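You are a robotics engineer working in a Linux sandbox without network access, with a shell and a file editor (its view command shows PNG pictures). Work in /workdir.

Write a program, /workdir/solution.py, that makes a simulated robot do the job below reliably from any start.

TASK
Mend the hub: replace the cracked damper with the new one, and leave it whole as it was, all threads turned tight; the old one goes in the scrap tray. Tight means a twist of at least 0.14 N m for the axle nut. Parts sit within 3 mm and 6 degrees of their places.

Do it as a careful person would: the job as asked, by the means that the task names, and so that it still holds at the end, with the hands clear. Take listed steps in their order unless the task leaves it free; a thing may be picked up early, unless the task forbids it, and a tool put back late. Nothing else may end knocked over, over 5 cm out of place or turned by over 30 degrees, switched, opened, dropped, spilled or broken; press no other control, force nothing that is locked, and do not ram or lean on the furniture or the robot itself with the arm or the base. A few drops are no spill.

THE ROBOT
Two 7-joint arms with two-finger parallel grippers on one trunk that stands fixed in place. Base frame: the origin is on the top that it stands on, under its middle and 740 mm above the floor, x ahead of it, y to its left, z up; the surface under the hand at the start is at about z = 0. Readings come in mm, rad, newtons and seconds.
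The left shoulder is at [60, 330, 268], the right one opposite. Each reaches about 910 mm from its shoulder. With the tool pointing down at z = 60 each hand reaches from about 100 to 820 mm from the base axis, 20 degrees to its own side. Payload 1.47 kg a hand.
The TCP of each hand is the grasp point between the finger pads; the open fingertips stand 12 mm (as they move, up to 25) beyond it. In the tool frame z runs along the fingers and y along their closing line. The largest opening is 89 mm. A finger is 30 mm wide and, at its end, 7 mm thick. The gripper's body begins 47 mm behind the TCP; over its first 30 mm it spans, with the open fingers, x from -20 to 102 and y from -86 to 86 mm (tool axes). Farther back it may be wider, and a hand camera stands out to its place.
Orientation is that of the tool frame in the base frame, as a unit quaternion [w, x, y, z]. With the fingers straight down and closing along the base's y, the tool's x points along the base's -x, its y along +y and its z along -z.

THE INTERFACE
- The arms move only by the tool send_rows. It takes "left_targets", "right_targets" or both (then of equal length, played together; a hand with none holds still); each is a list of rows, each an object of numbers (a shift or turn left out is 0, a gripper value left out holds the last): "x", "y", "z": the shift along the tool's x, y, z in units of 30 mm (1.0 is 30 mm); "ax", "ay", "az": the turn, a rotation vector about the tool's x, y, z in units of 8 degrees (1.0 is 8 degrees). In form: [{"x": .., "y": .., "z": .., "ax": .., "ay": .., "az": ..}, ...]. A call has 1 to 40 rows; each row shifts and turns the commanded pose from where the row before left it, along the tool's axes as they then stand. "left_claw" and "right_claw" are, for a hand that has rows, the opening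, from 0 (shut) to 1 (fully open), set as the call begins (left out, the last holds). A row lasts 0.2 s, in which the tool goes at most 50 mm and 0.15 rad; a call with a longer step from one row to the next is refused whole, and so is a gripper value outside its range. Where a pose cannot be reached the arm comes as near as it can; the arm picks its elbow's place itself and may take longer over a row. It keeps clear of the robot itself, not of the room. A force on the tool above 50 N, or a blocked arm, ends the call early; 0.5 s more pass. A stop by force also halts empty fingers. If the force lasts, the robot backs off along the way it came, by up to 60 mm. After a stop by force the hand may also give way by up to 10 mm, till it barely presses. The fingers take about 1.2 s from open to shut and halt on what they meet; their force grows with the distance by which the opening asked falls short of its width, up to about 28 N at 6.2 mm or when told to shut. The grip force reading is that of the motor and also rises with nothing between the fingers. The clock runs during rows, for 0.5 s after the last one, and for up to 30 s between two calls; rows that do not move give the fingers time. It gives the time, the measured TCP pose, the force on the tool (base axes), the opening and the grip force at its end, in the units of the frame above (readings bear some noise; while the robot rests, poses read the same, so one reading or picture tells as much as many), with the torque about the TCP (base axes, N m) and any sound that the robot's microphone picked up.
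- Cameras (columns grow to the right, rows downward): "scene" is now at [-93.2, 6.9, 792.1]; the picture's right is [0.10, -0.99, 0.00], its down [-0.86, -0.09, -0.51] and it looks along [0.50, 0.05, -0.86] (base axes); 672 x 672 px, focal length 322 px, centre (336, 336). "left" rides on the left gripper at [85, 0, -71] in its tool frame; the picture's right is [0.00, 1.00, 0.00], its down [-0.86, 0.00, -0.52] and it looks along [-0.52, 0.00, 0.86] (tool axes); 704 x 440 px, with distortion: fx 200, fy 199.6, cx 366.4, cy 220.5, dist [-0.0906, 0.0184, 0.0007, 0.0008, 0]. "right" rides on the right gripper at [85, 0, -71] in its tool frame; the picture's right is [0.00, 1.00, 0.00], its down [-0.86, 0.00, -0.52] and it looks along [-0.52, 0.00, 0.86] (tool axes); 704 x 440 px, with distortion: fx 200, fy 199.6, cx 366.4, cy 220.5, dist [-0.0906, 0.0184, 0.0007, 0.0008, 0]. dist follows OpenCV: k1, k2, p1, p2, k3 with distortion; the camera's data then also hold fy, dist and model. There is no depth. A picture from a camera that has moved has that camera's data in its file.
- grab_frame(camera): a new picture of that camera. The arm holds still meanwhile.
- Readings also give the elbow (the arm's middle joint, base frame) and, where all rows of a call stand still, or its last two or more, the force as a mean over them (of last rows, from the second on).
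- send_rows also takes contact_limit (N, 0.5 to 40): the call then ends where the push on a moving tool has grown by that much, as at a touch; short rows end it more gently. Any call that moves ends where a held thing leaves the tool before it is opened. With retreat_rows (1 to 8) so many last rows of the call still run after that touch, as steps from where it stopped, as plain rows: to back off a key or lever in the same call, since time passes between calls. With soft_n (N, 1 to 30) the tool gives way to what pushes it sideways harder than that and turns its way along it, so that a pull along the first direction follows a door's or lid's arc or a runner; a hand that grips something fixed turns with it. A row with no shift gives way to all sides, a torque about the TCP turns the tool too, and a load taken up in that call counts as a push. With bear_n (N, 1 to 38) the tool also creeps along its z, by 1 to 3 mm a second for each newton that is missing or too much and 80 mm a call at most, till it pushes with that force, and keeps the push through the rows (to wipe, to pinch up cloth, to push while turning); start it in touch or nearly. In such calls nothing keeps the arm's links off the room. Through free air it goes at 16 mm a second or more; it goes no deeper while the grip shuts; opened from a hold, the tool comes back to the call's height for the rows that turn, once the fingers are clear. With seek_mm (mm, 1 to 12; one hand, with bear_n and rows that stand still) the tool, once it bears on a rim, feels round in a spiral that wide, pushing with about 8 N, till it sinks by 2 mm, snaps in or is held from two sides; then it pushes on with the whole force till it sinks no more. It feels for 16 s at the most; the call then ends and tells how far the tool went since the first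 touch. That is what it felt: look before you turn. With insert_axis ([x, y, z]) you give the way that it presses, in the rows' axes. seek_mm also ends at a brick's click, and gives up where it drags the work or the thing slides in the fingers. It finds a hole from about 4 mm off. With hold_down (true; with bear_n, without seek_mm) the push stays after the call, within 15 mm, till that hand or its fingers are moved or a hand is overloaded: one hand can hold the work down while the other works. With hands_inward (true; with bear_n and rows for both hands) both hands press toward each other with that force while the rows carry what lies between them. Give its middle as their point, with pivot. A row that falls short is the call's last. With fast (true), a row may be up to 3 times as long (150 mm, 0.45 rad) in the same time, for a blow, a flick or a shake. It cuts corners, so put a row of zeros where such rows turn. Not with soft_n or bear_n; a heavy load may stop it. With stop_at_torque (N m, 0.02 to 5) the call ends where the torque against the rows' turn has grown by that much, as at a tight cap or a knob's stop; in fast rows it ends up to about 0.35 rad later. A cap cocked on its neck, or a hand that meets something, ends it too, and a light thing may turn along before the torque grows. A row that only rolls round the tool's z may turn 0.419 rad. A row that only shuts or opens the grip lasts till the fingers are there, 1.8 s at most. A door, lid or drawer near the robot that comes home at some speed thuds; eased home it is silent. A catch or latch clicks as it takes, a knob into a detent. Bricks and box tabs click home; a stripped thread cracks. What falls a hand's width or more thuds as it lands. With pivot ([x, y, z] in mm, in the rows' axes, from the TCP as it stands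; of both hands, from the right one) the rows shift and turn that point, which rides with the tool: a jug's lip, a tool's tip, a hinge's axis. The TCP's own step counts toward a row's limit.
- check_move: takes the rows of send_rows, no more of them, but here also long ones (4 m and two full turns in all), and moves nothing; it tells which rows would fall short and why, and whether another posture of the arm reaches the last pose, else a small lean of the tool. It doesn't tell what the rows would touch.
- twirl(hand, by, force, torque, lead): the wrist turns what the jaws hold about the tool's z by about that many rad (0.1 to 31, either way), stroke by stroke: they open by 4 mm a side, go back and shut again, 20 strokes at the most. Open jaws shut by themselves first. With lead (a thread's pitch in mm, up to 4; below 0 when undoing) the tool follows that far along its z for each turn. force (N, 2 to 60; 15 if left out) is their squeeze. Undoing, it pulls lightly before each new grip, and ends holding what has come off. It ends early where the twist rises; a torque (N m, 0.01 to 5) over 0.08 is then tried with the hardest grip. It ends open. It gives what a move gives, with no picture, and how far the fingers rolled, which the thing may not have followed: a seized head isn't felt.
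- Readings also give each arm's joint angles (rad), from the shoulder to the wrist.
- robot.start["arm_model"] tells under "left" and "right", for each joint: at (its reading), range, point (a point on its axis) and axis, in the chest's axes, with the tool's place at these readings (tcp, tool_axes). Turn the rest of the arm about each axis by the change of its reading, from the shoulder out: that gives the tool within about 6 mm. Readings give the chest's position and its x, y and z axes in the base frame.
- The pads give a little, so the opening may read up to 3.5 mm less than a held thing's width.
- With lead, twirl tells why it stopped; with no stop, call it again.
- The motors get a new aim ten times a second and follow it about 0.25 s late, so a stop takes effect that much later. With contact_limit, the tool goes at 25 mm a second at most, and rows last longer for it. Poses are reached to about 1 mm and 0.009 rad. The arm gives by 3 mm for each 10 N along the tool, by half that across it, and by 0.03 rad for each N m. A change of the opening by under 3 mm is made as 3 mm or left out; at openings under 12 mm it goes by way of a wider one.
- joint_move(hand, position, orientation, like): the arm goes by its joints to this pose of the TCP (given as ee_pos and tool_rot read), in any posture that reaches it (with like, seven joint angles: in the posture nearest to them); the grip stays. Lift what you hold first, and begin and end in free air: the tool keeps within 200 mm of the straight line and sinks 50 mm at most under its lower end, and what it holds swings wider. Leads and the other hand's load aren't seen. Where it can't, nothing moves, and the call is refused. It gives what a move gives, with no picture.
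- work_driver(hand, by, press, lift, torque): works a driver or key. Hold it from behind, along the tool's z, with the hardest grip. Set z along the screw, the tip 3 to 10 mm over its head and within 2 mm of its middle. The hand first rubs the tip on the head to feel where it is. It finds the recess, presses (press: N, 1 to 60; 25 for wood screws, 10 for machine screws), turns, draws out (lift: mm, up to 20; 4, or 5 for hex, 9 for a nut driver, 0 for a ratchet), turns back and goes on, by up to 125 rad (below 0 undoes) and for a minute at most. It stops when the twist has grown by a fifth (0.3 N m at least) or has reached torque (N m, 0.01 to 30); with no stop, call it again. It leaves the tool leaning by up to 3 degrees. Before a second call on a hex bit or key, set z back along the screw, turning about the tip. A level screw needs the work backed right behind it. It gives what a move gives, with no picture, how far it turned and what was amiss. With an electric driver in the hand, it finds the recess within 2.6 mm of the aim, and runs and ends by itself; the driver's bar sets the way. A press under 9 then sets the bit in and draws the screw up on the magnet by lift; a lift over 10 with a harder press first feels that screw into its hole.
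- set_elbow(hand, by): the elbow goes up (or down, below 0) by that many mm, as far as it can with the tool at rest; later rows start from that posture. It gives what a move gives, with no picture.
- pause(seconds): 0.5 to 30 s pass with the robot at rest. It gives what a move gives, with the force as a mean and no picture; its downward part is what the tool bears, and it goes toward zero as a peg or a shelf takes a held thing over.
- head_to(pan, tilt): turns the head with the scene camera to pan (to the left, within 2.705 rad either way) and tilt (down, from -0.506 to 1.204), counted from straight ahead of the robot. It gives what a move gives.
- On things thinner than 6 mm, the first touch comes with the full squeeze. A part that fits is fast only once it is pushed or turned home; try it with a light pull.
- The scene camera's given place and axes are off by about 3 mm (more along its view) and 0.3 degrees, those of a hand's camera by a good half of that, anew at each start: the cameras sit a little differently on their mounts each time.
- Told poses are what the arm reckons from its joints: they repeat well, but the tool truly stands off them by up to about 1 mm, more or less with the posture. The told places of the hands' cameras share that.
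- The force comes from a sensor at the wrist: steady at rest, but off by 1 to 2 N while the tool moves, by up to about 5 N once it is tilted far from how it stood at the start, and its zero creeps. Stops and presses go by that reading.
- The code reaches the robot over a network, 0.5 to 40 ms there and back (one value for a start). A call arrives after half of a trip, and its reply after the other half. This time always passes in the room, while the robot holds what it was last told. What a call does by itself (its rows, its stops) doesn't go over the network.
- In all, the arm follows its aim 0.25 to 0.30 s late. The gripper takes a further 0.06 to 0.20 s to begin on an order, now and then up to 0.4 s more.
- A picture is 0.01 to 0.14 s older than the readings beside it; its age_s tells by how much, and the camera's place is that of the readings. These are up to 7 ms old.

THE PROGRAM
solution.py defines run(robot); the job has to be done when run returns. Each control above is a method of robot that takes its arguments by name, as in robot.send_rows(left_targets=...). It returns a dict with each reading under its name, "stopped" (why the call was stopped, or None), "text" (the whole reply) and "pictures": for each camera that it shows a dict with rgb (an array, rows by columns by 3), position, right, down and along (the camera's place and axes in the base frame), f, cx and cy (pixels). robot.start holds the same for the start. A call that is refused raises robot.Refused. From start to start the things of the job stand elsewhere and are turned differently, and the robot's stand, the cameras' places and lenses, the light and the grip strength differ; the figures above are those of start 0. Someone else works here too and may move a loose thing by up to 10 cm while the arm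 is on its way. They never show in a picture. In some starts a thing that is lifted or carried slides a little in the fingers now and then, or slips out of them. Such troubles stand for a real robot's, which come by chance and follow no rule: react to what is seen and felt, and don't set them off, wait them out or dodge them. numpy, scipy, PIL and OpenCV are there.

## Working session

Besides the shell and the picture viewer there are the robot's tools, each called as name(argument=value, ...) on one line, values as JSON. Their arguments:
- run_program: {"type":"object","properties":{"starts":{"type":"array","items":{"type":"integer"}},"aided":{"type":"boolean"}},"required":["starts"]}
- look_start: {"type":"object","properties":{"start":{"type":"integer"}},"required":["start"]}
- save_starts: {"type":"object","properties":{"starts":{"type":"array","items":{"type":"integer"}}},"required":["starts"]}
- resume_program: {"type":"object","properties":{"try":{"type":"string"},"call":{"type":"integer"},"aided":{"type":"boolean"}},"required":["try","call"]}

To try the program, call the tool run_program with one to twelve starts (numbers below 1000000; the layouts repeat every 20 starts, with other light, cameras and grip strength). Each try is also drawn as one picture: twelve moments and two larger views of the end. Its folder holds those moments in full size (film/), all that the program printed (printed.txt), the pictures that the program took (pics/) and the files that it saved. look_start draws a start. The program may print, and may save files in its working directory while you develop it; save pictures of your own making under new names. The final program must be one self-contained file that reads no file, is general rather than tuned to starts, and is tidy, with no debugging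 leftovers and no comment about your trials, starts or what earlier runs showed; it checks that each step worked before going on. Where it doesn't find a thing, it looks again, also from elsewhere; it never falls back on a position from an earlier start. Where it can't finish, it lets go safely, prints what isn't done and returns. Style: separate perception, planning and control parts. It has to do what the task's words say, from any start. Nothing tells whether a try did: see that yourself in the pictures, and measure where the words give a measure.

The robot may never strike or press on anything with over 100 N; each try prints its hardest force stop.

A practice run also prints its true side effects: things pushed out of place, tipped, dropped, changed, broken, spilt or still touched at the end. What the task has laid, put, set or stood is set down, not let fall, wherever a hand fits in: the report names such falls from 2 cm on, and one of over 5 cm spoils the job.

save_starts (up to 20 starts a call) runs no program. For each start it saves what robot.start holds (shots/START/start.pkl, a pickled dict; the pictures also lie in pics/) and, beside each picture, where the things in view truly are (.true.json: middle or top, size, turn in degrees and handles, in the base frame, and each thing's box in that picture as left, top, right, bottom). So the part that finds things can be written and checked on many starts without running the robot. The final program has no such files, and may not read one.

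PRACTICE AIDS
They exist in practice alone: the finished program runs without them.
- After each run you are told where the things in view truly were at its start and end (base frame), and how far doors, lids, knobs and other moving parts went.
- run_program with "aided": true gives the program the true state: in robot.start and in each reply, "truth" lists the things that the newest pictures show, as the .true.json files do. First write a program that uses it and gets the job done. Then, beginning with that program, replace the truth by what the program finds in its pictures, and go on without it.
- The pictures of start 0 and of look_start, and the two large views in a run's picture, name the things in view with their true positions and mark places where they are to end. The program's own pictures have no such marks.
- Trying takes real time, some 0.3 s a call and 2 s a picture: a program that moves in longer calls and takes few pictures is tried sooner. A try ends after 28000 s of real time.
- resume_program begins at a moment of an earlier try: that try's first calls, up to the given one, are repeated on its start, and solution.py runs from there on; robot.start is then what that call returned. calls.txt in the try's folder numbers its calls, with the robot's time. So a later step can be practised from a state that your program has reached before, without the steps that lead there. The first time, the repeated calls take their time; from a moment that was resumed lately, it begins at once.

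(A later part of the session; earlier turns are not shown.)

```bash
cd /workdir; cat src/40_planning.py src/50_control.py
```

```text
# ======================================================================================
# Planning
# ======================================================================================

WRIST, WRIST_OFFSET = 250.0, 76.0  # the wrist lies so far behind the TCP, and so far off the tool's axis
LEAST_STRETCH, MOST_STRETCH, MOST_TWIST, MOST_LEAN = 110.0, 635.0, 165.0, 64.0
TURNING_HEIGHT = 250.0            # the hand changes its lean up here, where no two joints of the arm come in line
TOUCH = 1.5                       # fingertips that feel their way down may be planned this far into a surface
PARKING = {NUT: (160, -45), COLLAR: (160, 15), CARRIER: (55, -185)}
SPARE_ROOM = ((140, -130), (150, 60), (130, 150))


class Obstacle:
    """All the room under some points: their level outline, up to the highest of them."""

    def __init__(self, points, passable=True):
        self.sides = ConvexHull(points[:, :2]).equations
        self.top = float(points[:, 2].max())
        self.passable = passable

    def distances(self, points):
        return (self.sides[:, :2] @ points[:, :2].T + self.sides[:, 2:]).max(axis=0)

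    def gap(self, points):
        """The room left by the points. Height counts fourfold, as the hand feels its way down."""
        return float(np.maximum(self.distances(points), 4 * (points[:, 2] - self.top)).min())


def opposite_shoulder(shoulder):
    """The room that the other arm's shoulder claims while that arm rests."""
    return Obstacle(ring(105, 345, centre=(shoulder[0] + 15, math.copysign(45, shoulder[1]) - shoulder[1])))


class Bench:
    """What is known of the bench: where the hub stands, and where each thing was last seen."""

    def __init__(self, hub, shoulders):
        self.board = self.hub = hub
        self.places = {part: self.seat(part) for part in (NUT, WASHER, COLLAR, CARRIER)}
        self.places[REST] = hub @ REST_PLACE
        self.missing = {TRAY: hub @ shift(70, 280), NEW_DAMPER: hub @ shift(20, 170)}
        self.disturbed = set()
        self.full_pockets = list(POCKETS)
        board, table = block(BOARD_X, BOARD_Y, (BOARD_TOP,)), block((-900, 900), (-900, 900), (0,))
        shirt = block((-150, 300), (BOARD_Y[1] + 50, 700), (90,))
        leaflet = [block((BOARD_X[1] + 10 + top / 3, 500), (-570, -20), (top + 90,)) for top in (0, 90, 180)]
        self.surroundings = [Obstacle(apply(hub, points)) for points in (board, table, shirt, *leaflet)]
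        self.surroundings += [Obstacle(ring(radius, top, centre=centre), passable=False) for centre, radius, top
                              in [((10, 0), 55, 600), *((shoulder[:2], 80, 330) for shoulder in shoulders)]]

    def seat(self, part):
        return raised(self.hub, part.seat)

    def on_axle(self, pose):
        return apart(pose, self.hub) < 5 and CARRIER.seat - 5 < pose[2, 3] < AXLE_TOP and pose[2, 2] > 0

    def in_pocket(self, pose):
        steps = [np.abs(step_between(self.hub @ pocket, pose)) for pocket in POCKETS]
        return any(step[:3].max() < 3.5 and step[3:].max() < 6 for step in steps)

    def in_tray(self, part):
        corners = apply(inverse(self.places[TRAY]) @ self.places[part], part.shape.corners)
        return (np.abs(corners[:, :2]) < TRAY.shape.corners[:, :2].max(axis=0)).all() and corners[:, 2].min() < TRAY_FLOOR + 6

    def seated(self, pose):
        return self.on_axle(pose) or self.in_pocket(pose)

    @property
    def covered(self):
        return CARRIER in self.places and np.abs(step_between(self.seat(CARRIER), self.places[CARRIER])[:3]).max() < 3

    def move_hub(self, hub):
        self.places.update({part: hub @ inverse(self.hub) @ pose for part, pose in self.places.items() if self.seated(pose)})
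        self.hub = hub

    def note(self, part, pose):
        self.places[part] = shift(*(self.hub - pose)[:2, 3]) @ pose if self.on_axle(pose) else pose
        self.missing.pop(part, None)

    def last_seen(self, part):
        return self.places.get(part, self.missing.get(part))

    def lose(self, part, near):
        self.places.pop(part, None)
        self.missing[part] = near

    def disturb(self, part):
        """Notes that a part may now lie in any way."""
        self.lose(part, self.last_seen(part))
        self.disturbed.add(part)

    def landings(self, part, near):
        """Where a part that was lost near a place may lie: level poses, each with its half width and the attitudes."""
        below = shift(*near[:2, 3], BOARD_TOP)
        top = raised(self.hub, CARRIER.seat + SPROCKET_TOP if self.covered else RIM_TOP + 6)
        return [(below, 230, part.attitudes), (below, 110, part.leanings()), (raised(self.hub, BLOCK_TOP), 90, part.attitudes),
                (top, 60, part.leanings()), (self.seat(part), 45 if part.period == 360 else 10, [LEVEL])]

    def things(self, without=()):
        """The shape and pose of the hub and of all that lies on and around it."""
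        things = [] if HUB in without else [(HUB, self.hub)]
        things += [(NEW_DAMPER.shape, self.hub @ pocket) for pocket in self.full_pockets]
        return things + [(part.shape, pose) for part, pose in self.places.items() if part not in without]

    def obstacles(self, without=()):
        return self.surroundings + [Obstacle(apply(pose, hull.points))
                                    for shape, pose in self.things(without) for hull in shape.hulls]

    def free_spot(self, part, wish, room=25.0):
        """The place on the board nearest to wish (board frame) with that much room round the part."""
        edge = part.radius + 10
        spots = block(*(np.arange(low + edge, high - edge, 5) for low, high in (BOARD_X, BOARD_Y)), (BOARD_TOP,))
        gaps = np.min([obstacle.distances(apply(self.board, spots))
                       for obstacle in self.obstacles([part]) if obstacle.top > BOARD_TOP + 1], axis=0)
        cost = np.linalg.norm(spots[:, :2] - wish, axis=1) + 30 * np.maximum(part.radius + room - gaps, 0)
        return self.board @ shift(*spots[cost.argmin()])

    def clearance(self, part, pose):
        """How far a part has to rise to come free of a place."""
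        if self.on_axle(pose):
            return AXLE_TOP - pose[2, 3]
        return 25.0 if apply(pose, part.shape.corners)[:, 2].min() > BOARD_TOP + 2 else 5.0


def all_round(pose, step=30):
    """The pose turned about the vertical in steps."""
    return [spun(pose, angle) for angle in range(0, 360, step)]


def gap_between(part, first, second):
    """How far a part has moved or turned from one pose to the other, in mm."""
    turned = abs(wrap(step_between(first, second)[5], part.period)) if part.period else 0.0
    return max(float(np.linalg.norm(part.middle(first) - part.middle(second))), math.radians(turned) * min(part.radius, 30) / 2)


def bearing(shoulder, pose):
    return math.degrees(math.atan2(pose[1, 3] - shoulder[1], pose[0, 3] - shoulder[0]))


def awkwardness(hand, tool, widths, obstacles):
    """How tight a tool pose is for the arm and among the obstacles; infinite if it cannot be had.

    Poses like one that has failed before count as tighter.
    """
    wrist, lean = backed(tool, WRIST), 180 - tilt(tool)
    reach = float(np.linalg.norm(wrist[:2, 3] - hand.shoulder[:2]))
    stretch = math.hypot(max(reach - WRIST_OFFSET, 0), wrist[2, 3] - hand.shoulder[2])
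    twist = abs(wrap(heading(tool) - bearing(hand.shoulder, wrist)))
    margins = [(MOST_STRETCH - stretch) / 4, (min(stretch, reach) - LEAST_STRETCH) / 5, (MOST_TWIST - twist) / 2, 2 * (MOST_LEAN - lean)]
    if min(margins) <= 0:
        return math.inf
    points = apply(tool, np.vstack([hand_points(width) for width in widths]))
    for obstacle in [hand.neighbour, *obstacles]:
        margins.append(obstacle.gap(points))
        if margins[-1] <= 0:
            return math.inf
    setbacks = sum(apart(tool, pose) < 50 and np.trace(tool[:3, :3].T @ pose[:3, :3]) > 2.8 for pose in hand.setbacks)
    return float(np.exp(-np.array(margins) / 6).sum()) + twist / 3000 + reach / 5000 + lean / 100 + 3 * setbacks


@dataclass
class Plan:
    """Which hand takes a part with which grip, and a function that lists where the part may go."""
    hand: "Hand"
    grip: Grip
    goals: callable
    cost: float


def easiest_goal(hand, grip, tool, held, goals, obstacles):
    """The cost and pose of the easiest goal for a part that is held like this by a hand now at tool."""
    def cost(goal):
        end = raised(goal, TOUCH + grip.slack) @ inverse(held)
        return (awkwardness(hand, end, (grip.width, grip.opening), obstacles)
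                + abs(wrap(heading(end) - heading(tool))) / 3000)

    return min(((cost(goal), goal) for goal in goals), key=lambda entry: entry[0])


def plan_carry(hands, grips, start, goals, obstacles):
    """The easiest plan by which to take a part from start to one of the poses that goals() lists, or None."""
    beginnings = [(grip.drawback + awkwardness(hand, raised(start, TOUCH) @ grip.tool, (grip.width, grip.opening), obstacles),
                   hand, grip) for hand in hands for grip in grips]
    best, poses = Plan(None, None, goals, math.inf), goals()
    for first, hand, grip in sorted(beginnings, key=lambda entry: entry[0]):
        if first < best.cost:
            cost = first + easiest_goal(hand, grip, start @ grip.tool, inverse(grip.tool), poses, obstacles)[0]
            best = min(best, Plan(hand, grip, goals, cost), key=lambda plan: plan.cost)
    return best if best.hand else None


def spare_places(bench, part, attitude):
    """A function that lists poses in this attitude on free parts of the board.

    A part on its side is laid lengthwise on the board, where a hand has room to lean over either end.
    """
    return lambda: [pose for wish in SPARE_ROOM for pose in all_round(bench.free_spot(part, wish, 50) @ part.resting(attitude))
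                    if abs(pose[:3, 2] @ bench.board[:3, 0]) < 0.3]


def plan_relay(hands, bench, part):
    """A plan that moves an awkwardly lying part to a free place, or None.

    It is turned as nearly upright as one grip allows. If none can turn it, it goes to where one can.
    """
    start, grips, obstacles = bench.places[part], part.grips + part.spare_grips, bench.obstacles([part])
    rank = np.argmax(part.likeness(start))

    def righting(pose):
        plans = (plan_carry(hands, grips, pose, spare_places(bench, part, attitude), obstacles) for attitude in part.attitudes[:rank])
        return next(filter(None, plans), None)

    def moving():
        places = [pose for pose in spare_places(bench, part, part.attitudes[rank])() if rank == 0 or righting(pose)]
        return plan_carry(hands, grips, start, lambda: places, obstacles) if places else None

    return righting(start) or moving()


def plan_drag(hands, bench, part):
    """For a part that is hemmed in: a hand, and the poses between which its shut fingertips draw it out. Or None."""
    pose, obstacles, strokes = bench.places[part], bench.obstacles([part]), []
    top = shift(*part.middle(pose)[:2], apply(pose, part.shape.corners)[:, 2].max())
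    for direction in ALL_ROUND:
        for lean, flip in ((20, 90), (20, 270), (35, 90), (35, 270), (50, 90), (50, 270)):
            stroke = [top @ turn("z", direction) @ shift(x) @ turn("y", lean) @ hand_down(-7, 0, finger_reach(0), flip) for x in (0, 45)]
            strokes += [(sum(awkwardness(hand, tool, [0], obstacles) for tool in stroke), hand, stroke) for hand in hands]
    cost, hand, stroke = min(strokes, key=lambda entry: entry[0])
    return (hand, *stroke) if cost < math.inf else None


def viewpoint(hands, target, height, back, obstacles):
    """The easiest hand and tool pose that look down on a place, from higher up if need be."""
    views = [(hand, hand_down(*target[:2, 3], height + extra, direction) @ shift(-back - extra), extra)
             for hand in hands for direction in ALL_ROUND for extra in (0, 70, 140)]
    return min(views, key=lambda view: view[2] + awkwardness(view[0], view[1], [FULL_OPENING], obstacles))[:2]


def close_viewpoints(hands, bench, part, pose):
    """A hand, and three tool poses in which its camera has a clear and close view of a part from different sides."""
    middle, obstacles = part.middle(pose), bench.obstacles()
    lowest = apply(pose, part.shape.corners)[:, 2].max() + 40 + part.radius / 2

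    def clear(tool):
        return not any(shape.hides(apply(inverse(place) @ tool, CAMERA), apply(inverse(place), [middle + (0, 0, 10)]), 0).any()
                       for shape, place in bench.things() if not bench.on_axle(pose))

    tools = [(extra / 60, hand_down(*middle[:2], lowest + extra, direction)) for direction in ALL_ROUND for extra in (0, 40, 80, 130, 190)]
    tools = [(cost + 20 * (not clear(tool)), tool) for cost, tool in tools]
    choices = []
    for hand in hands:
        rated, chosen = [(cost + awkwardness(hand, tool, [FULL_OPENING], obstacles), tool) for cost, tool in tools], []
        for _ in range(3):
            chosen.append(min(rated, key=lambda entry: entry[0]))
            rated = [(cost + 4 * max(tool[:2, 0] @ chosen[-1][1][:2, 0] + 0.3, 0) ** 2, tool) for cost, tool in rated]
        choices.append((sum(cost for cost, _ in chosen), hand, [tool for cost, tool in chosen if cost < math.inf]))
    return min(choices, key=lambda entry: entry[0])[1:]


def route(hand, goal, points, obstacles):
    """Legs of tool poses up, across and down to the goal that keep the points (tool frame) over the obstacles.

    The hand turns the way round that keeps its last joint within its range.
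    """
    start = hand.aim
    swing = wrap(bearing(hand.shoulder, backed(goal, WRIST)) - bearing(hand.shoulder, backed(start, WRIST)))
    spin = wrap(hand.twist + heading(goal) - heading(start) - swing) - hand.twist + swing
    leans = [step_between(hand_down(*pose[:3, 3], heading(pose)), pose) for pose in (start, goal)]

    def between(share, height):
        return (hand_down(*(start[:2, 3] + share * (goal[:2, 3] - start[:2, 3])), height, heading(start) + share * spin)
                @ small_move((1 - share) * leans[0] + share * leans[1]))

    swept = np.vstack([apply(between(share, 0.0), points) for share in np.linspace(0, 1, 25)])
    height = max(BOARD_TOP + 25 - swept[:, 2].min(), TURNING_HEIGHT * (np.abs(leans[0] - leans[1]).max() > 15))
    for obstacle in obstacles:
        near = obstacle.distances(swept) < 15
        if obstacle.passable and near.any():
            height = max(height, obstacle.top + 15 - swept[near, 2].min())
    first, last = max(start[2, 3], height), max(goal[2, 3], height)
    shares = np.linspace(0, 1, math.ceil(max(abs(spin) / 150, np.linalg.norm(leans) / 20)) + 2)[1:]
    return [between(0, first)], [between(share, first + share * (last - first)) for share in shares], [goal]


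# ======================================================================================
# Control
# ======================================================================================

HOVER = 45.0
OUT_OF_REACH = "out of reach"


class Mishap(Exception):
    """A step went wrong in a way that another try may put right."""


class Unreachable(Mishap):
    """An arm has stopped short of a pose that it cannot take."""


class Slip(Mishap):
    """A part has left the fingers."""

    def __init__(self, part, pose):
        super().__init__(f"the {part.name} slipped out of the fingers")
        self.part, self.pose = part, pose


class Stuck(Exception):
    """The job cannot go on."""


class Link:
    """The robot, with its newest readings."""

    def __init__(self, robot):
        self.robot = robot
        self.readings = dict(robot.start)

    def call(self, control, **arguments):
        """Runs a control, and returns why it stopped or None."""
        try:
            self.readings.update(getattr(self.robot, control)(**arguments))
        except self.robot.Refused as refusal:
            raise Mishap(f"the robot refused a call: {refusal}") from refusal
        return self.readings["stopped"] or (OUT_OF_REACH if OUT_OF_REACH in self.readings["text"] else None)


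@dataclass
class Load:
    """A part in the fingers, with its pose in the tool frame."""
    part: Part
    grip: Grip
    pose: np.ndarray


def rows_between(start, goal, pace):
    """The rows of a straight move in steps of at most pace."""
    way, rotation = np.split(step_between(start, goal), 2)
    count = math.ceil(max(np.linalg.norm(way) / pace, np.linalg.norm(rotation) / 8.0) - 1e-3)
    steps = [small_move([0, 0, 0, *rotation * k / count])[:3, :3].T @ way / count for k in range(count)]
    return [dict(zip(("x", "y", "z", "ax", "ay", "az"), np.r_[step / 30.0, rotation / count / 8.0].tolist()))
            for step in steps]


class Hand:
    """One arm with its gripper and camera."""

    def __init__(self, link, side):
        self.link, self.side = link, side
        model = link.readings["arm_model"][side]
        self.shoulder = np.add(model["point"][0], link.readings["chest position"])
        self.neighbour = opposite_shoulder(self.shoulder)
        self.roll_sense = -np.sign(np.dot(model["axis"][6], model["tool_axes"][2]))
        self.bias, self.mount, self.cast = np.eye(4), np.eye(4), np.zeros(2)
        self.load, self.setbacks = None, []
        self.aim = self.pose

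    def reading(self, name):
        return np.array(self.link.readings[f"{self.side}_{name}"], float)

    @property
    def pose(self):
        pose = shift(*self.reading("ee_pos"))
        pose[:3, :3] = Rotation.from_quat(np.roll(self.reading("tool_rot"), -1)).as_matrix()
        return self.bias @ pose

    @property
    def width(self):
        return float(self.reading("gripper_width"))

    @property
    def twist(self):
        """How far the last joint has turned the hand to the left, seen from above."""
        return self.roll_sense * math.degrees(self.reading("joint angles")[6])

    @property
    def rest_pose(self):
        outward = np.sign(self.shoulder[1])
        return hand_down(self.shoulder[0] + 250, self.shoulder[1] + 130 * outward, 330, 0)

    def correct(self, bias, mount, cast):
        self.aim = bias @ inverse(self.bias) @ self.aim
        self.bias, self.mount, self.cast = bias, mount, cast

    def look(self):
        picture = self.link.robot.grab_frame(camera=self.side)["pictures"][self.side]
        return View(picture, self.bias, self.mount, [(hand_shape(self.width), self.pose)], self.cast)

    def send(self, rows, opening=None, **options):
        if opening is not None:
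            options[f"{self.side}_claw"] = min(opening / FULL_OPENING, 1.0)
        stopped = self.link.call("send_rows", **{f"{self.side}_targets": rows}, **options)
        if self.load and (self.width < 0.7 * self.load.grip.width or "left the tool" in (stopped or "")):
            load, self.load, self.aim = self.load, None, self.pose
            self.set_opening(load.grip.opening)
            raise Slip(load.part, self.pose @ load.pose)
        return stopped

    def move(self, *legs, pace=45.0, opening=None, **options):
        """Goes through each leg's poses, with a halt after each leg. With a contact limit a touch may end the move."""
        rows, goal = [], self.aim
        for leg in legs:
            before = len(rows)
            for pose in leg if isinstance(leg, list) else [leg]:
                rows, goal = rows + rows_between(goal, pose, pace), pose
            rows += [{}] * (len(rows) > before)
        rows, stopped = rows[:-1] or [{}], None
        while rows and not stopped:
            rows, stopped = rows[40:], self.send(rows[:40], opening, **options)
        error = step_between(goal, self.pose)
        arrived = not stopped and np.abs(error).max() < 6
        self.aim = goal @ small_move(0.25 * error) if arrived else self.pose
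        if stopped == OUT_OF_REACH or not (arrived or stopped and "contact_limit" in options):
            self.setbacks.append(goal)
            trouble = Unreachable if stopped == OUT_OF_REACH else Mishap
            raise trouble(f"the {self.side} hand did not get to its goal: {stopped or 'it fell short'}")

    def set_opening(self, opening):
        self.send([{}], opening)

    def let_go(self, opening):
        """Opens the fingers and draws them back."""
        self.load = None
        self.set_opening(opening)
        self.move(backed(self.aim, HOVER), pace=15)

    def raise_elbow(self):
        """Brings an elbow that has swung outward back up, clear of the room."""
        if abs(self.reading("elbow")[1]) > abs(self.shoulder[1]) + 120:
            self.link.call("set_elbow", hand=self.side, by=200)
            self.aim = self.pose

    def unwind(self):
        """If shoulder or wrist have twisted far round, takes the plainest posture again, high up where the upper arm stands upright."""
        if np.abs(self.reading("joint angles")[[2, 4]]).max() > (2.3 if self.load else 1.5):
            inward = -np.sign(self.shoulder[1])
            place = self.shoulder + (380, 280 * inward, 130)
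            with suppress(Unreachable):
                self.move(raised(self.aim, max(380 - self.aim[2, 3], 0)))
            if self.pose[2, 3] > TURNING_HEIGHT:
                with suppress(Unreachable):
                    self.move(shift(*place - self.aim[:3, 3]) @ self.aim)
                with suppress(Mishap):
                    self.link.call("joint_move", hand=self.side, position=place.tolist(), orientation=[0, 1, 0, 0],
                                   like=[0.63 * inward, 0, 0, 1.5, 0, 1.6, 0])
                self.aim = self.pose

    def seek(self, force, width):
        """Presses the held part on, feeling round for its fit. Returns how far it sank."""
        height = self.pose[2, 3]
        self.send([{}] * 3, bear_n=force, seek_mm=width)
        self.aim = self.pose
        return height - self.pose[2, 3]

    def twirl(self, by, torque):
        stopped = self.link.call("twirl", hand=self.side, by=by, force=30, torque=torque,
                                 lead=math.copysign(THREAD_PITCH, by))
        self.aim = self.pose
        return stopped or ""
```

```bash
cd /workdir; cat src/60_job.py
```

```text
LOOKOUT = 225.0
TIGHT_TORQUE = 0.25
NUDGES = [upright(x, y, 0, angle) for x, y, angle
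          in ((0, 0, 0), (1, 0, 0), (-1.5, 0, 1.5), (0, 0, -1.5), (1, 1, 3), (0, -1, -3))]


class Worker:
    """Finds parts, takes them and puts them down. Each skill checks its result, and raises Mishap where it failed."""

    def __init__(self, robot):
        link = Link(robot)
        self.hands = [Hand(link, side) for side in ("right", "left")]
        self.bench = None

    def attempt(self, action, tries=10):
        """Runs an action till it goes well. After a mishap the hands are emptied and the hub is looked at again."""
        for count in range(tries):
            try:
                if count and self.bench:
                    self.set_down()
                    self.see_hub(self.look_down(self.bench.hub, back=85))
                return action()
            except Mishap as mishap:
                print(f"Mishap: {mishap}.")
                if isinstance(mishap, Slip):
                    self.bench.lose(mishap.part, mishap.pose)
        raise Stuck("too many mishaps")

    # ---- moving about

    def travel(self, hand, goal, opening=None):
        """Takes a hand to a pose, after the other hand has made room."""
        for other in self.hands:
            if other is not hand and not alike(other.pose, other.rest_pose, 20):
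                self.fly(other, other.rest_pose)
        self.fly(hand, goal, opening)

    def fly(self, hand, goal, opening=None):
        """Takes a hand to a pose, over all that is in the way."""
        hand.raise_elbow()
        hand.unwind()
        points = np.vstack([hand_points(width) for width in (hand.width, hand.width if opening is None else opening)])
        if hand.load:
            points, opening = np.vstack([points, apply(hand.load.pose, hand.load.part.shape.corners[::3])]), None
        obstacles = self.bench.obstacles() if self.bench else []
        hand.move(*route(hand, goal, points, obstacles), pace=32.0 if hand.load else 45.0, opening=opening)

    def withdraw(self):
        self.set_down()
        for hand in sorted(self.hands, key=lambda hand: -apart(hand.pose, hand.rest_pose)):
            self.fly(hand, hand.rest_pose)

    # ---- looking

    def look_from(self, hand, tool):
        """A view from a tool pose, or from as near to it as the arm gets."""
        with suppress(Unreachable):
            self.travel(hand, tool, FULL_OPENING)
        return hand.look()

    def survey(self):
        """Finds the hub, and learns from views all round it how each camera sits on its hand and tints what it sees."""
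        carrier = self.find_sprocket()
        shoulders = [hand.shoulder for hand in self.hands]
        self.bench = Bench(raised(carrier, -carrier[2, 3]), shoulders)
        for hand in reversed(self.hands):
            facing = bearing(hand.shoulder, carrier)
            views = [self.look_from(hand, hand_down(*carrier[:2, 3], height, facing + turned) @ shift(-back))
                     for turned, back, height in ((0, 0, 300), (110, 0, 215), (0, 85, 215), (-110, 0, 215), (0, 0, 215))]
            screens = self.bench.things([CARRIER])
            mount, seen = calibrate(views, carrier, screens)
            if min(match(view, CARRIER.shape, seen, screens) for view in views) < FAIR_MATCH:
                raise Mishap(f"the {hand.side} camera does not show the sprocket clearly")
            if hand is self.hands[-1]:
                carrier = upright(*seen[:2, 3], CARRIER.seat, heading(seen))
                self.bench = Bench(raised(carrier, -CARRIER.seat), shoulders)
            hand.correct(shift(*(carrier - seen)[:3, 3]), mount,
                         np.median([tint(view, CARRIER.shape, seen, screens) + view.cast for view in views], axis=0))

    def find_sprocket(self):
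        right, left = self.hands
        for hand, y in ((right, None), (left, None), (right, -130), (right, -330), (left, 100), (left, 300)):
            view = hand.look() if y is None else self.look_from(hand, hand_down(300, y, 340, bearing(hand.shoulder, shift(300, y))))
            pose = find(view, CARRIER, shift(330, hand.pose[1, 3] / 2, CARRIER.seat), 330)
            if pose is not None:
                return upright(*pose[:3, 3], wrap(heading(pose), 90))
        raise Stuck("the hub is not to be seen")

    def look_down(self, target, back=40.0):
        """A view of a place from high above it. A hand with a load keeps the field to itself."""
        loaded = [hand for hand in self.hands if hand.load]
        return self.look_from(*viewpoint(loaded or self.hands, target, LOOKOUT + 40 * len(loaded), back, self.bench.obstacles()))

    def see_hub(self, view, screens=()):
        """Notes where the hub stands, if the view shows it well."""
        bench = self.bench
        hub = hub_pose(view, bench.hub, bench.covered, [*bench.things([HUB, CARRIER] if bench.covered else [HUB]), *screens])
        if hub is not None:
            bench.move_hub(hub)

    def find_missing(self, *parts):
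        for part in parts:
            if part in self.bench.missing:
                self.search(part)

    def search(self, part):
        """Looks for a missing part from above, first where it was and then all over the board."""
        bench, near, inspected = self.bench, self.bench.missing[part], []
        spots = [bench.board @ shift(x, y) for x in (-30, 170) for y in (-310, -110, 110, 310)]
        for spot in [near, *sorted(spots, key=lambda spot: apart(spot, near))]:
            view = self.look_down(spot, back=-30 if part in bench.disturbed else 40)
            if part in bench.disturbed:
                pose = self.follow_up(part, suspects(view, part, bench.landings(part, spot), bench.things()), inspected)
            else:
                pose = find(view, part, shift(*spot[:2, 3], BOARD_TOP), 220, bench.things(), count=10)
            if pose is not None:
                return bench.note(part, pose)
        if part in bench.disturbed or not part.grips:
            raise Stuck(f"the {part.name} is not to be seen")
        bench.disturbed.add(part)
        self.search(part)

    def follow_up(self, part, leads, inspected):
        """Looks closely at the first few suspects from three sides, and at no place more than twice. Returns a pose or None."""
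        for _ in range(3):
            leads = [lead for lead in leads if sum(apart(other, lead) < 20 for other in inspected) < 2]
            if not leads:
                break
            inspected.append(leads[0])
            hand, tools = close_viewpoints(self.hands, self.bench, part, leads[0])
            views = []
            for tool in tools:
                with suppress(Unreachable):
                    self.travel(hand, tool, FULL_OPENING)
                    views.append(hand.look())
            pose = locate(views, part, leads[0], self.bench.things()) if len(views) > 1 else None
            if pose is not None:
                return part.plainest(pose)
            leads = [lead for lead in leads if apart(lead, leads[0]) > 20]
        return None

    def see_again(self, view, part, screens=()):
        """Notes where a part now is. Returns how far that is from its last place: infinite if it is missing."""
        bench = self.bench
        seated = bench.seated(bench.places[part])
        if seated:
            self.see_hub(view, screens)
        expected, screens = bench.places[part], [*bench.things([part]), *screens]
        pose = confirm(view, part, expected, screens) if seated else find(view, part, expected, 30, screens, count=4)
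        if pose is None:
            bench.lose(part, expected)
            return math.inf
        bench.note(part, pose)
        return gap_between(part, expected, pose)

    # ---- taking

    def bring(self, part, goals, host=None):
        """Takes a part from wherever it is to one of the poses that goals() lists, on or in host."""
        for _ in range(6):
            plan = self.approach(part, goals)
            self.take(part, plan)
            if plan.goals is goals:
                return self.put(plan.hand, goals, host)
            self.put(plan.hand, plan.goals)
        raise Stuck(f"the {part.name} cannot be set upright")

    def approach(self, part, goals):
        """Brings a hand close over a part that lies still, ready to take it. Returns the plan."""
        bench = self.bench
        for _ in range(8):
            self.find_missing(part)
            plan = (plan_carry(self.hands, part.grips, bench.places[part], goals, bench.obstacles([part]))
                    or plan_relay(self.hands, bench, part))
            if plan is None:
                self.drag_out(part)
                continue
            hand = plan.hand
            self.travel(hand, backed(bench.places[part] @ plan.grip.tool, HOVER), plan.grip.opening)
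            if self.see_again(hand.look(), part) < 8:
                hand.move(backed(bench.places[part] @ plan.grip.tool, HOVER - 8))
                if self.see_again(hand.look(), part) < 1.5:
                    return plan
        raise Mishap(f"the {part.name} does not stay in its place")

    def drag_out(self, part):
        """Draws a part into the open, with shut fingertips pressed lightly on top of it."""
        plan = plan_drag(self.hands, self.bench, part)
        if plan is None:
            self.bench.disturb(part)
            raise Mishap(f"there is no room to take the {part.name}")
        hand, start, end = plan
        self.travel(hand, backed(start, HOVER), 0)
        self.bench.disturb(part)
        hand.move(backed(start, 10))
        hand.move(raised(start, -4), pace=3, contact_limit=3)
        hand.move(shift(*(end - start)[:3, 3]) @ hand.aim, pace=5, contact_limit=15)
        hand.move(backed(hand.aim, HOVER))

    def reach_down(self, part, plan):
        """Brings the open fingers round the part. From here on it counts as disturbed, till it is seen at rest again."""
        hand, tool = plan.hand, self.bench.places[part] @ plan.grip.tool
        self.bench.disturb(part)
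        hand.move(tool, pace=5, contact_limit=6)
        if np.linalg.norm(step_between(tool, hand.pose)[:3]) > 2.5:
            hand.setbacks.append(tool)
            hand.move(backed(tool, HOVER))
            raise Mishap(f"the fingers met something on the way down to the {part.name}")

    def take(self, part, plan):
        hand, grip, start = plan.hand, plan.grip, self.bench.places[part]
        self.reach_down(part, plan)
        if part is NUT and self.bench.on_axle(start):
            self.unscrew(hand)
            held = inverse(grip.tool)
        else:
            hand.set_opening(0)
            held = inverse(hand.pose) @ start
            held[1, 3] = inverse(grip.tool)[1, 3]
        if not -4 < hand.width - grip.width < 6:
            hand.setbacks.append(hand.pose)
            hand.let_go(grip.opening)
            raise Mishap(f"the fingers did not close well on the {part.name}")
        hand.load = Load(part, grip, held)
        hand.move(raised(hand.aim, self.bench.clearance(part, start) + 12), pace=8)

    # ---- putting

    def put(self, hand, goals, host=None):
        """Sets the held part down at one of the poses that goals() lists. Unless it may have toppled, looks that it is there."""
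        bench, part, grip = self.bench, hand.load.part, hand.load.grip
        for nudge in NUDGES:
            goal = self.line_up(hand, goals, host)
            if self.lower(hand, goal @ nudge):
                break
        else:
            raise Mishap(f"the {part.name} does not go into its place")
        bench.lose(part, goal)
        hand.let_go(grip.opening)
        if not grip.slack:
            bench.note(part, goal)
            if self.see_again(hand.look(), part) > 10:
                bench.disturb(part)
                raise Mishap(f"the {part.name} does not lie as it was put")
            bench.disturbed.discard(part)

    def set_down(self):
        """Lays what the hands hold on a free place, just as it hangs."""
        for hand in self.hands:
            if hand.load:
                load = hand.load
                load.grip, hanging = replace(load.grip, slack=SLACK), hand.pose @ load.pose
                self.put(hand, spare_places(self.bench, load.part, shift(*-hanging[:3, 3]) @ hanging))

    def line_up(self, hand, goals, host):
        """Brings the held part over its easiest goal, and looks at both again. Returns the goal."""
        bench, load = self.bench, hand.load
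        for _ in range(5):
            self.find_missing(host)
            cost, goal = easiest_goal(hand, load.grip, hand.pose, load.pose, goals(), bench.obstacles())
            if cost == math.inf:
                raise Mishap(f"the {load.part.name} cannot be put down as it is held")
            self.travel(hand, raised(goal, bench.clearance(load.part, goal) + 16 + load.grip.slack) @ inverse(load.pose))
            if load.grip.slack and host is None:
                return goal
            view = hand.look()
            held = held_pose(view, load.part, hand.pose, load.pose, bench.things())
            load.pose = load.pose if held is None else held
            screens = [(load.part.shape, hand.pose @ load.pose)]
            if bench.seated(goal):
                self.see_hub(view, screens)
            if host is None or self.see_again(view, host, screens) < 5:
                return min(goals(), key=lambda pose: np.linalg.norm(step_between(goal, pose)))
        raise Mishap(f"the {host.name} does not stay in its place")

    def lower(self, hand, goal):
        """Lowers the held part till it touches. Returns whether it is home; if not, it is lifted again."""
        bench, load = self.bench, hand.load
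        tool = goal @ inverse(load.pose)
        clear = raised(tool, bench.clearance(load.part, goal) + 6 + load.grip.slack)
        hand.move(clear)
        hand.move(raised(tool, -8), pace=3, contact_limit=load.part.weight + 4)
        while bench.seated(goal) and hand.pose[2, 3] > tool[2, 3] + 2:
            if (hand.seek(8, 3) if bench.on_axle(goal) else hand.seek(4, 2)) < 1.5:
                break
        if hand.pose[2, 3] < tool[2, 3] + (4 if bench.seated(goal) else 10 + load.grip.slack):
            return True
        hand.move(raised(hand.aim, clear[2, 3] + 10 - hand.aim[2, 3]), pace=8)
        return False

    # ---- the nut

    def square_up(self, hand):
        """With open fingers: back onto the axle's line, and round by whole flats to give the wrist room."""
        hand.set_opening(NUT.grips[0].opening)
        hand.move([hand_down(*self.bench.hub[:2, 3], hand.pose[2, 3], heading(hand.pose) - share * 60 * round(hand.twist / 60))
                   for share in (0.5, 1.0)])

    def unscrew(self, hand):
        for _ in range(8):
            if "come off" in hand.twirl(-12.0, 1.0):
                return
            self.square_up(hand)
        hand.let_go(NUT.grips[0].opening)
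        raise Mishap("the nut does not come off")

    def screw_down(self, hand):
        """Turns the nut on. Returns whether its twist rose to the tight torque."""
        for _ in range(5):
            if "torque asked" in hand.twirl(14.0, TIGHT_TORQUE):
                return True
            self.square_up(hand)
        return False


class Repair(Worker):
    """The steps of the job. Each may be begun again after a mishap."""

    def __init__(self, robot):
        super().__init__(robot)
        self.pocket = None

    def steps(self):
        return [("find the hub", self.survey),
                *((f"take off the {part.name}", partial(self.park, part)) for part in (NUT, WASHER, COLLAR, CARRIER)),
                ("find the cracked damper", self.find_cracked),
                ("put the cracked damper in the tray", self.scrap),
                ("fit the new damper", self.fit_damper),
                *((f"refit the {part.name}", partial(self.refit, part)) for part in (CARRIER, COLLAR, WASHER)),
                ("refit and tighten the axle nut", self.tighten),
                ("check that the cracked damper is still in the tray", self.check_tray)]

    def park(self, part):
        bench = self.bench
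        if part is WASHER:
            self.bring(part, lambda: all_round(raised(bench.places[REST], REST.height)), host=REST)
        else:
            self.bring(part, lambda: all_round(bench.free_spot(part, PARKING[part]), 360 if part is CARRIER else 30))

    def find_cracked(self):
        bench = self.bench
        for back in (85, 40, 120):
            view = self.look_down(bench.hub, back)
            self.see_hub(view)
            self.pocket = cracked_pocket(view, bench.hub)
            if self.pocket is not None:
                bench.full_pockets = [pocket for pocket in POCKETS if pocket is not self.pocket]
                return bench.note(OLD_DAMPER, bench.hub @ self.pocket)
        raise Stuck("no damper looks cracked")

    def scrap(self):
        bench = self.bench

        def goals():
            return [bench.places[TRAY] @ upright(0, 0, TRAY_FLOOR, angle) @ OLD_DAMPER.resting(attitude)
                    for attitude in OLD_DAMPER.attitudes for angle in range(0, 360, 90)]

        for _ in range(4):
            self.find_missing(NEW_DAMPER, TRAY, OLD_DAMPER)
            if bench.in_tray(OLD_DAMPER):
                return
            self.bring(OLD_DAMPER, goals, host=TRAY)
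        raise Stuck("the cracked damper does not stay in the tray")

    def fit_damper(self):
        self.bring(NEW_DAMPER, lambda: [self.bench.hub @ self.pocket])

    def refit(self, part):
        self.bring(part, lambda: all_round(self.bench.seat(part), 90 if part is CARRIER else 30))

    def tighten(self):
        bench = self.bench
        self.bring(NUT, lambda: all_round(raised(bench.hub, THREAD_START)))
        plan = self.approach(NUT, lambda: [bench.places[NUT]])
        hand = plan.hand
        self.reach_down(NUT, plan)
        tight = self.screw_down(hand) and hand.pose[2, 3] < (bench.seat(NUT) @ plan.grip.tool)[2, 3] + 3.5
        hand.let_go(plan.grip.opening)
        bench.note(NUT, bench.seat(NUT))
        if not tight or self.see_again(hand.look(), NUT) == math.inf:
            bench.disturb(NUT)
            raise Mishap("the nut has not come tight on its seat")

    def check_tray(self):
        bench = self.bench
        view = self.look_down(bench.last_seen(TRAY))
        for part in (TRAY, OLD_DAMPER):
            if part in bench.places:
                self.see_again(view, part)
        self.scrap()


def run(robot):
    repair = Repair(robot)
    steps = [*repair.steps(), ("take the hands away", repair.withdraw)]
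    try:
        while steps:
            repair.attempt(steps[0][1])
            steps.pop(0)
    except Stuck as trouble:
        print(f"Stopped: {trouble}. Not done: {'; '.join(name for name, _ in steps)}.")
        with suppress(Stuck):
            repair.attempt(repair.withdraw, tries=3)
```

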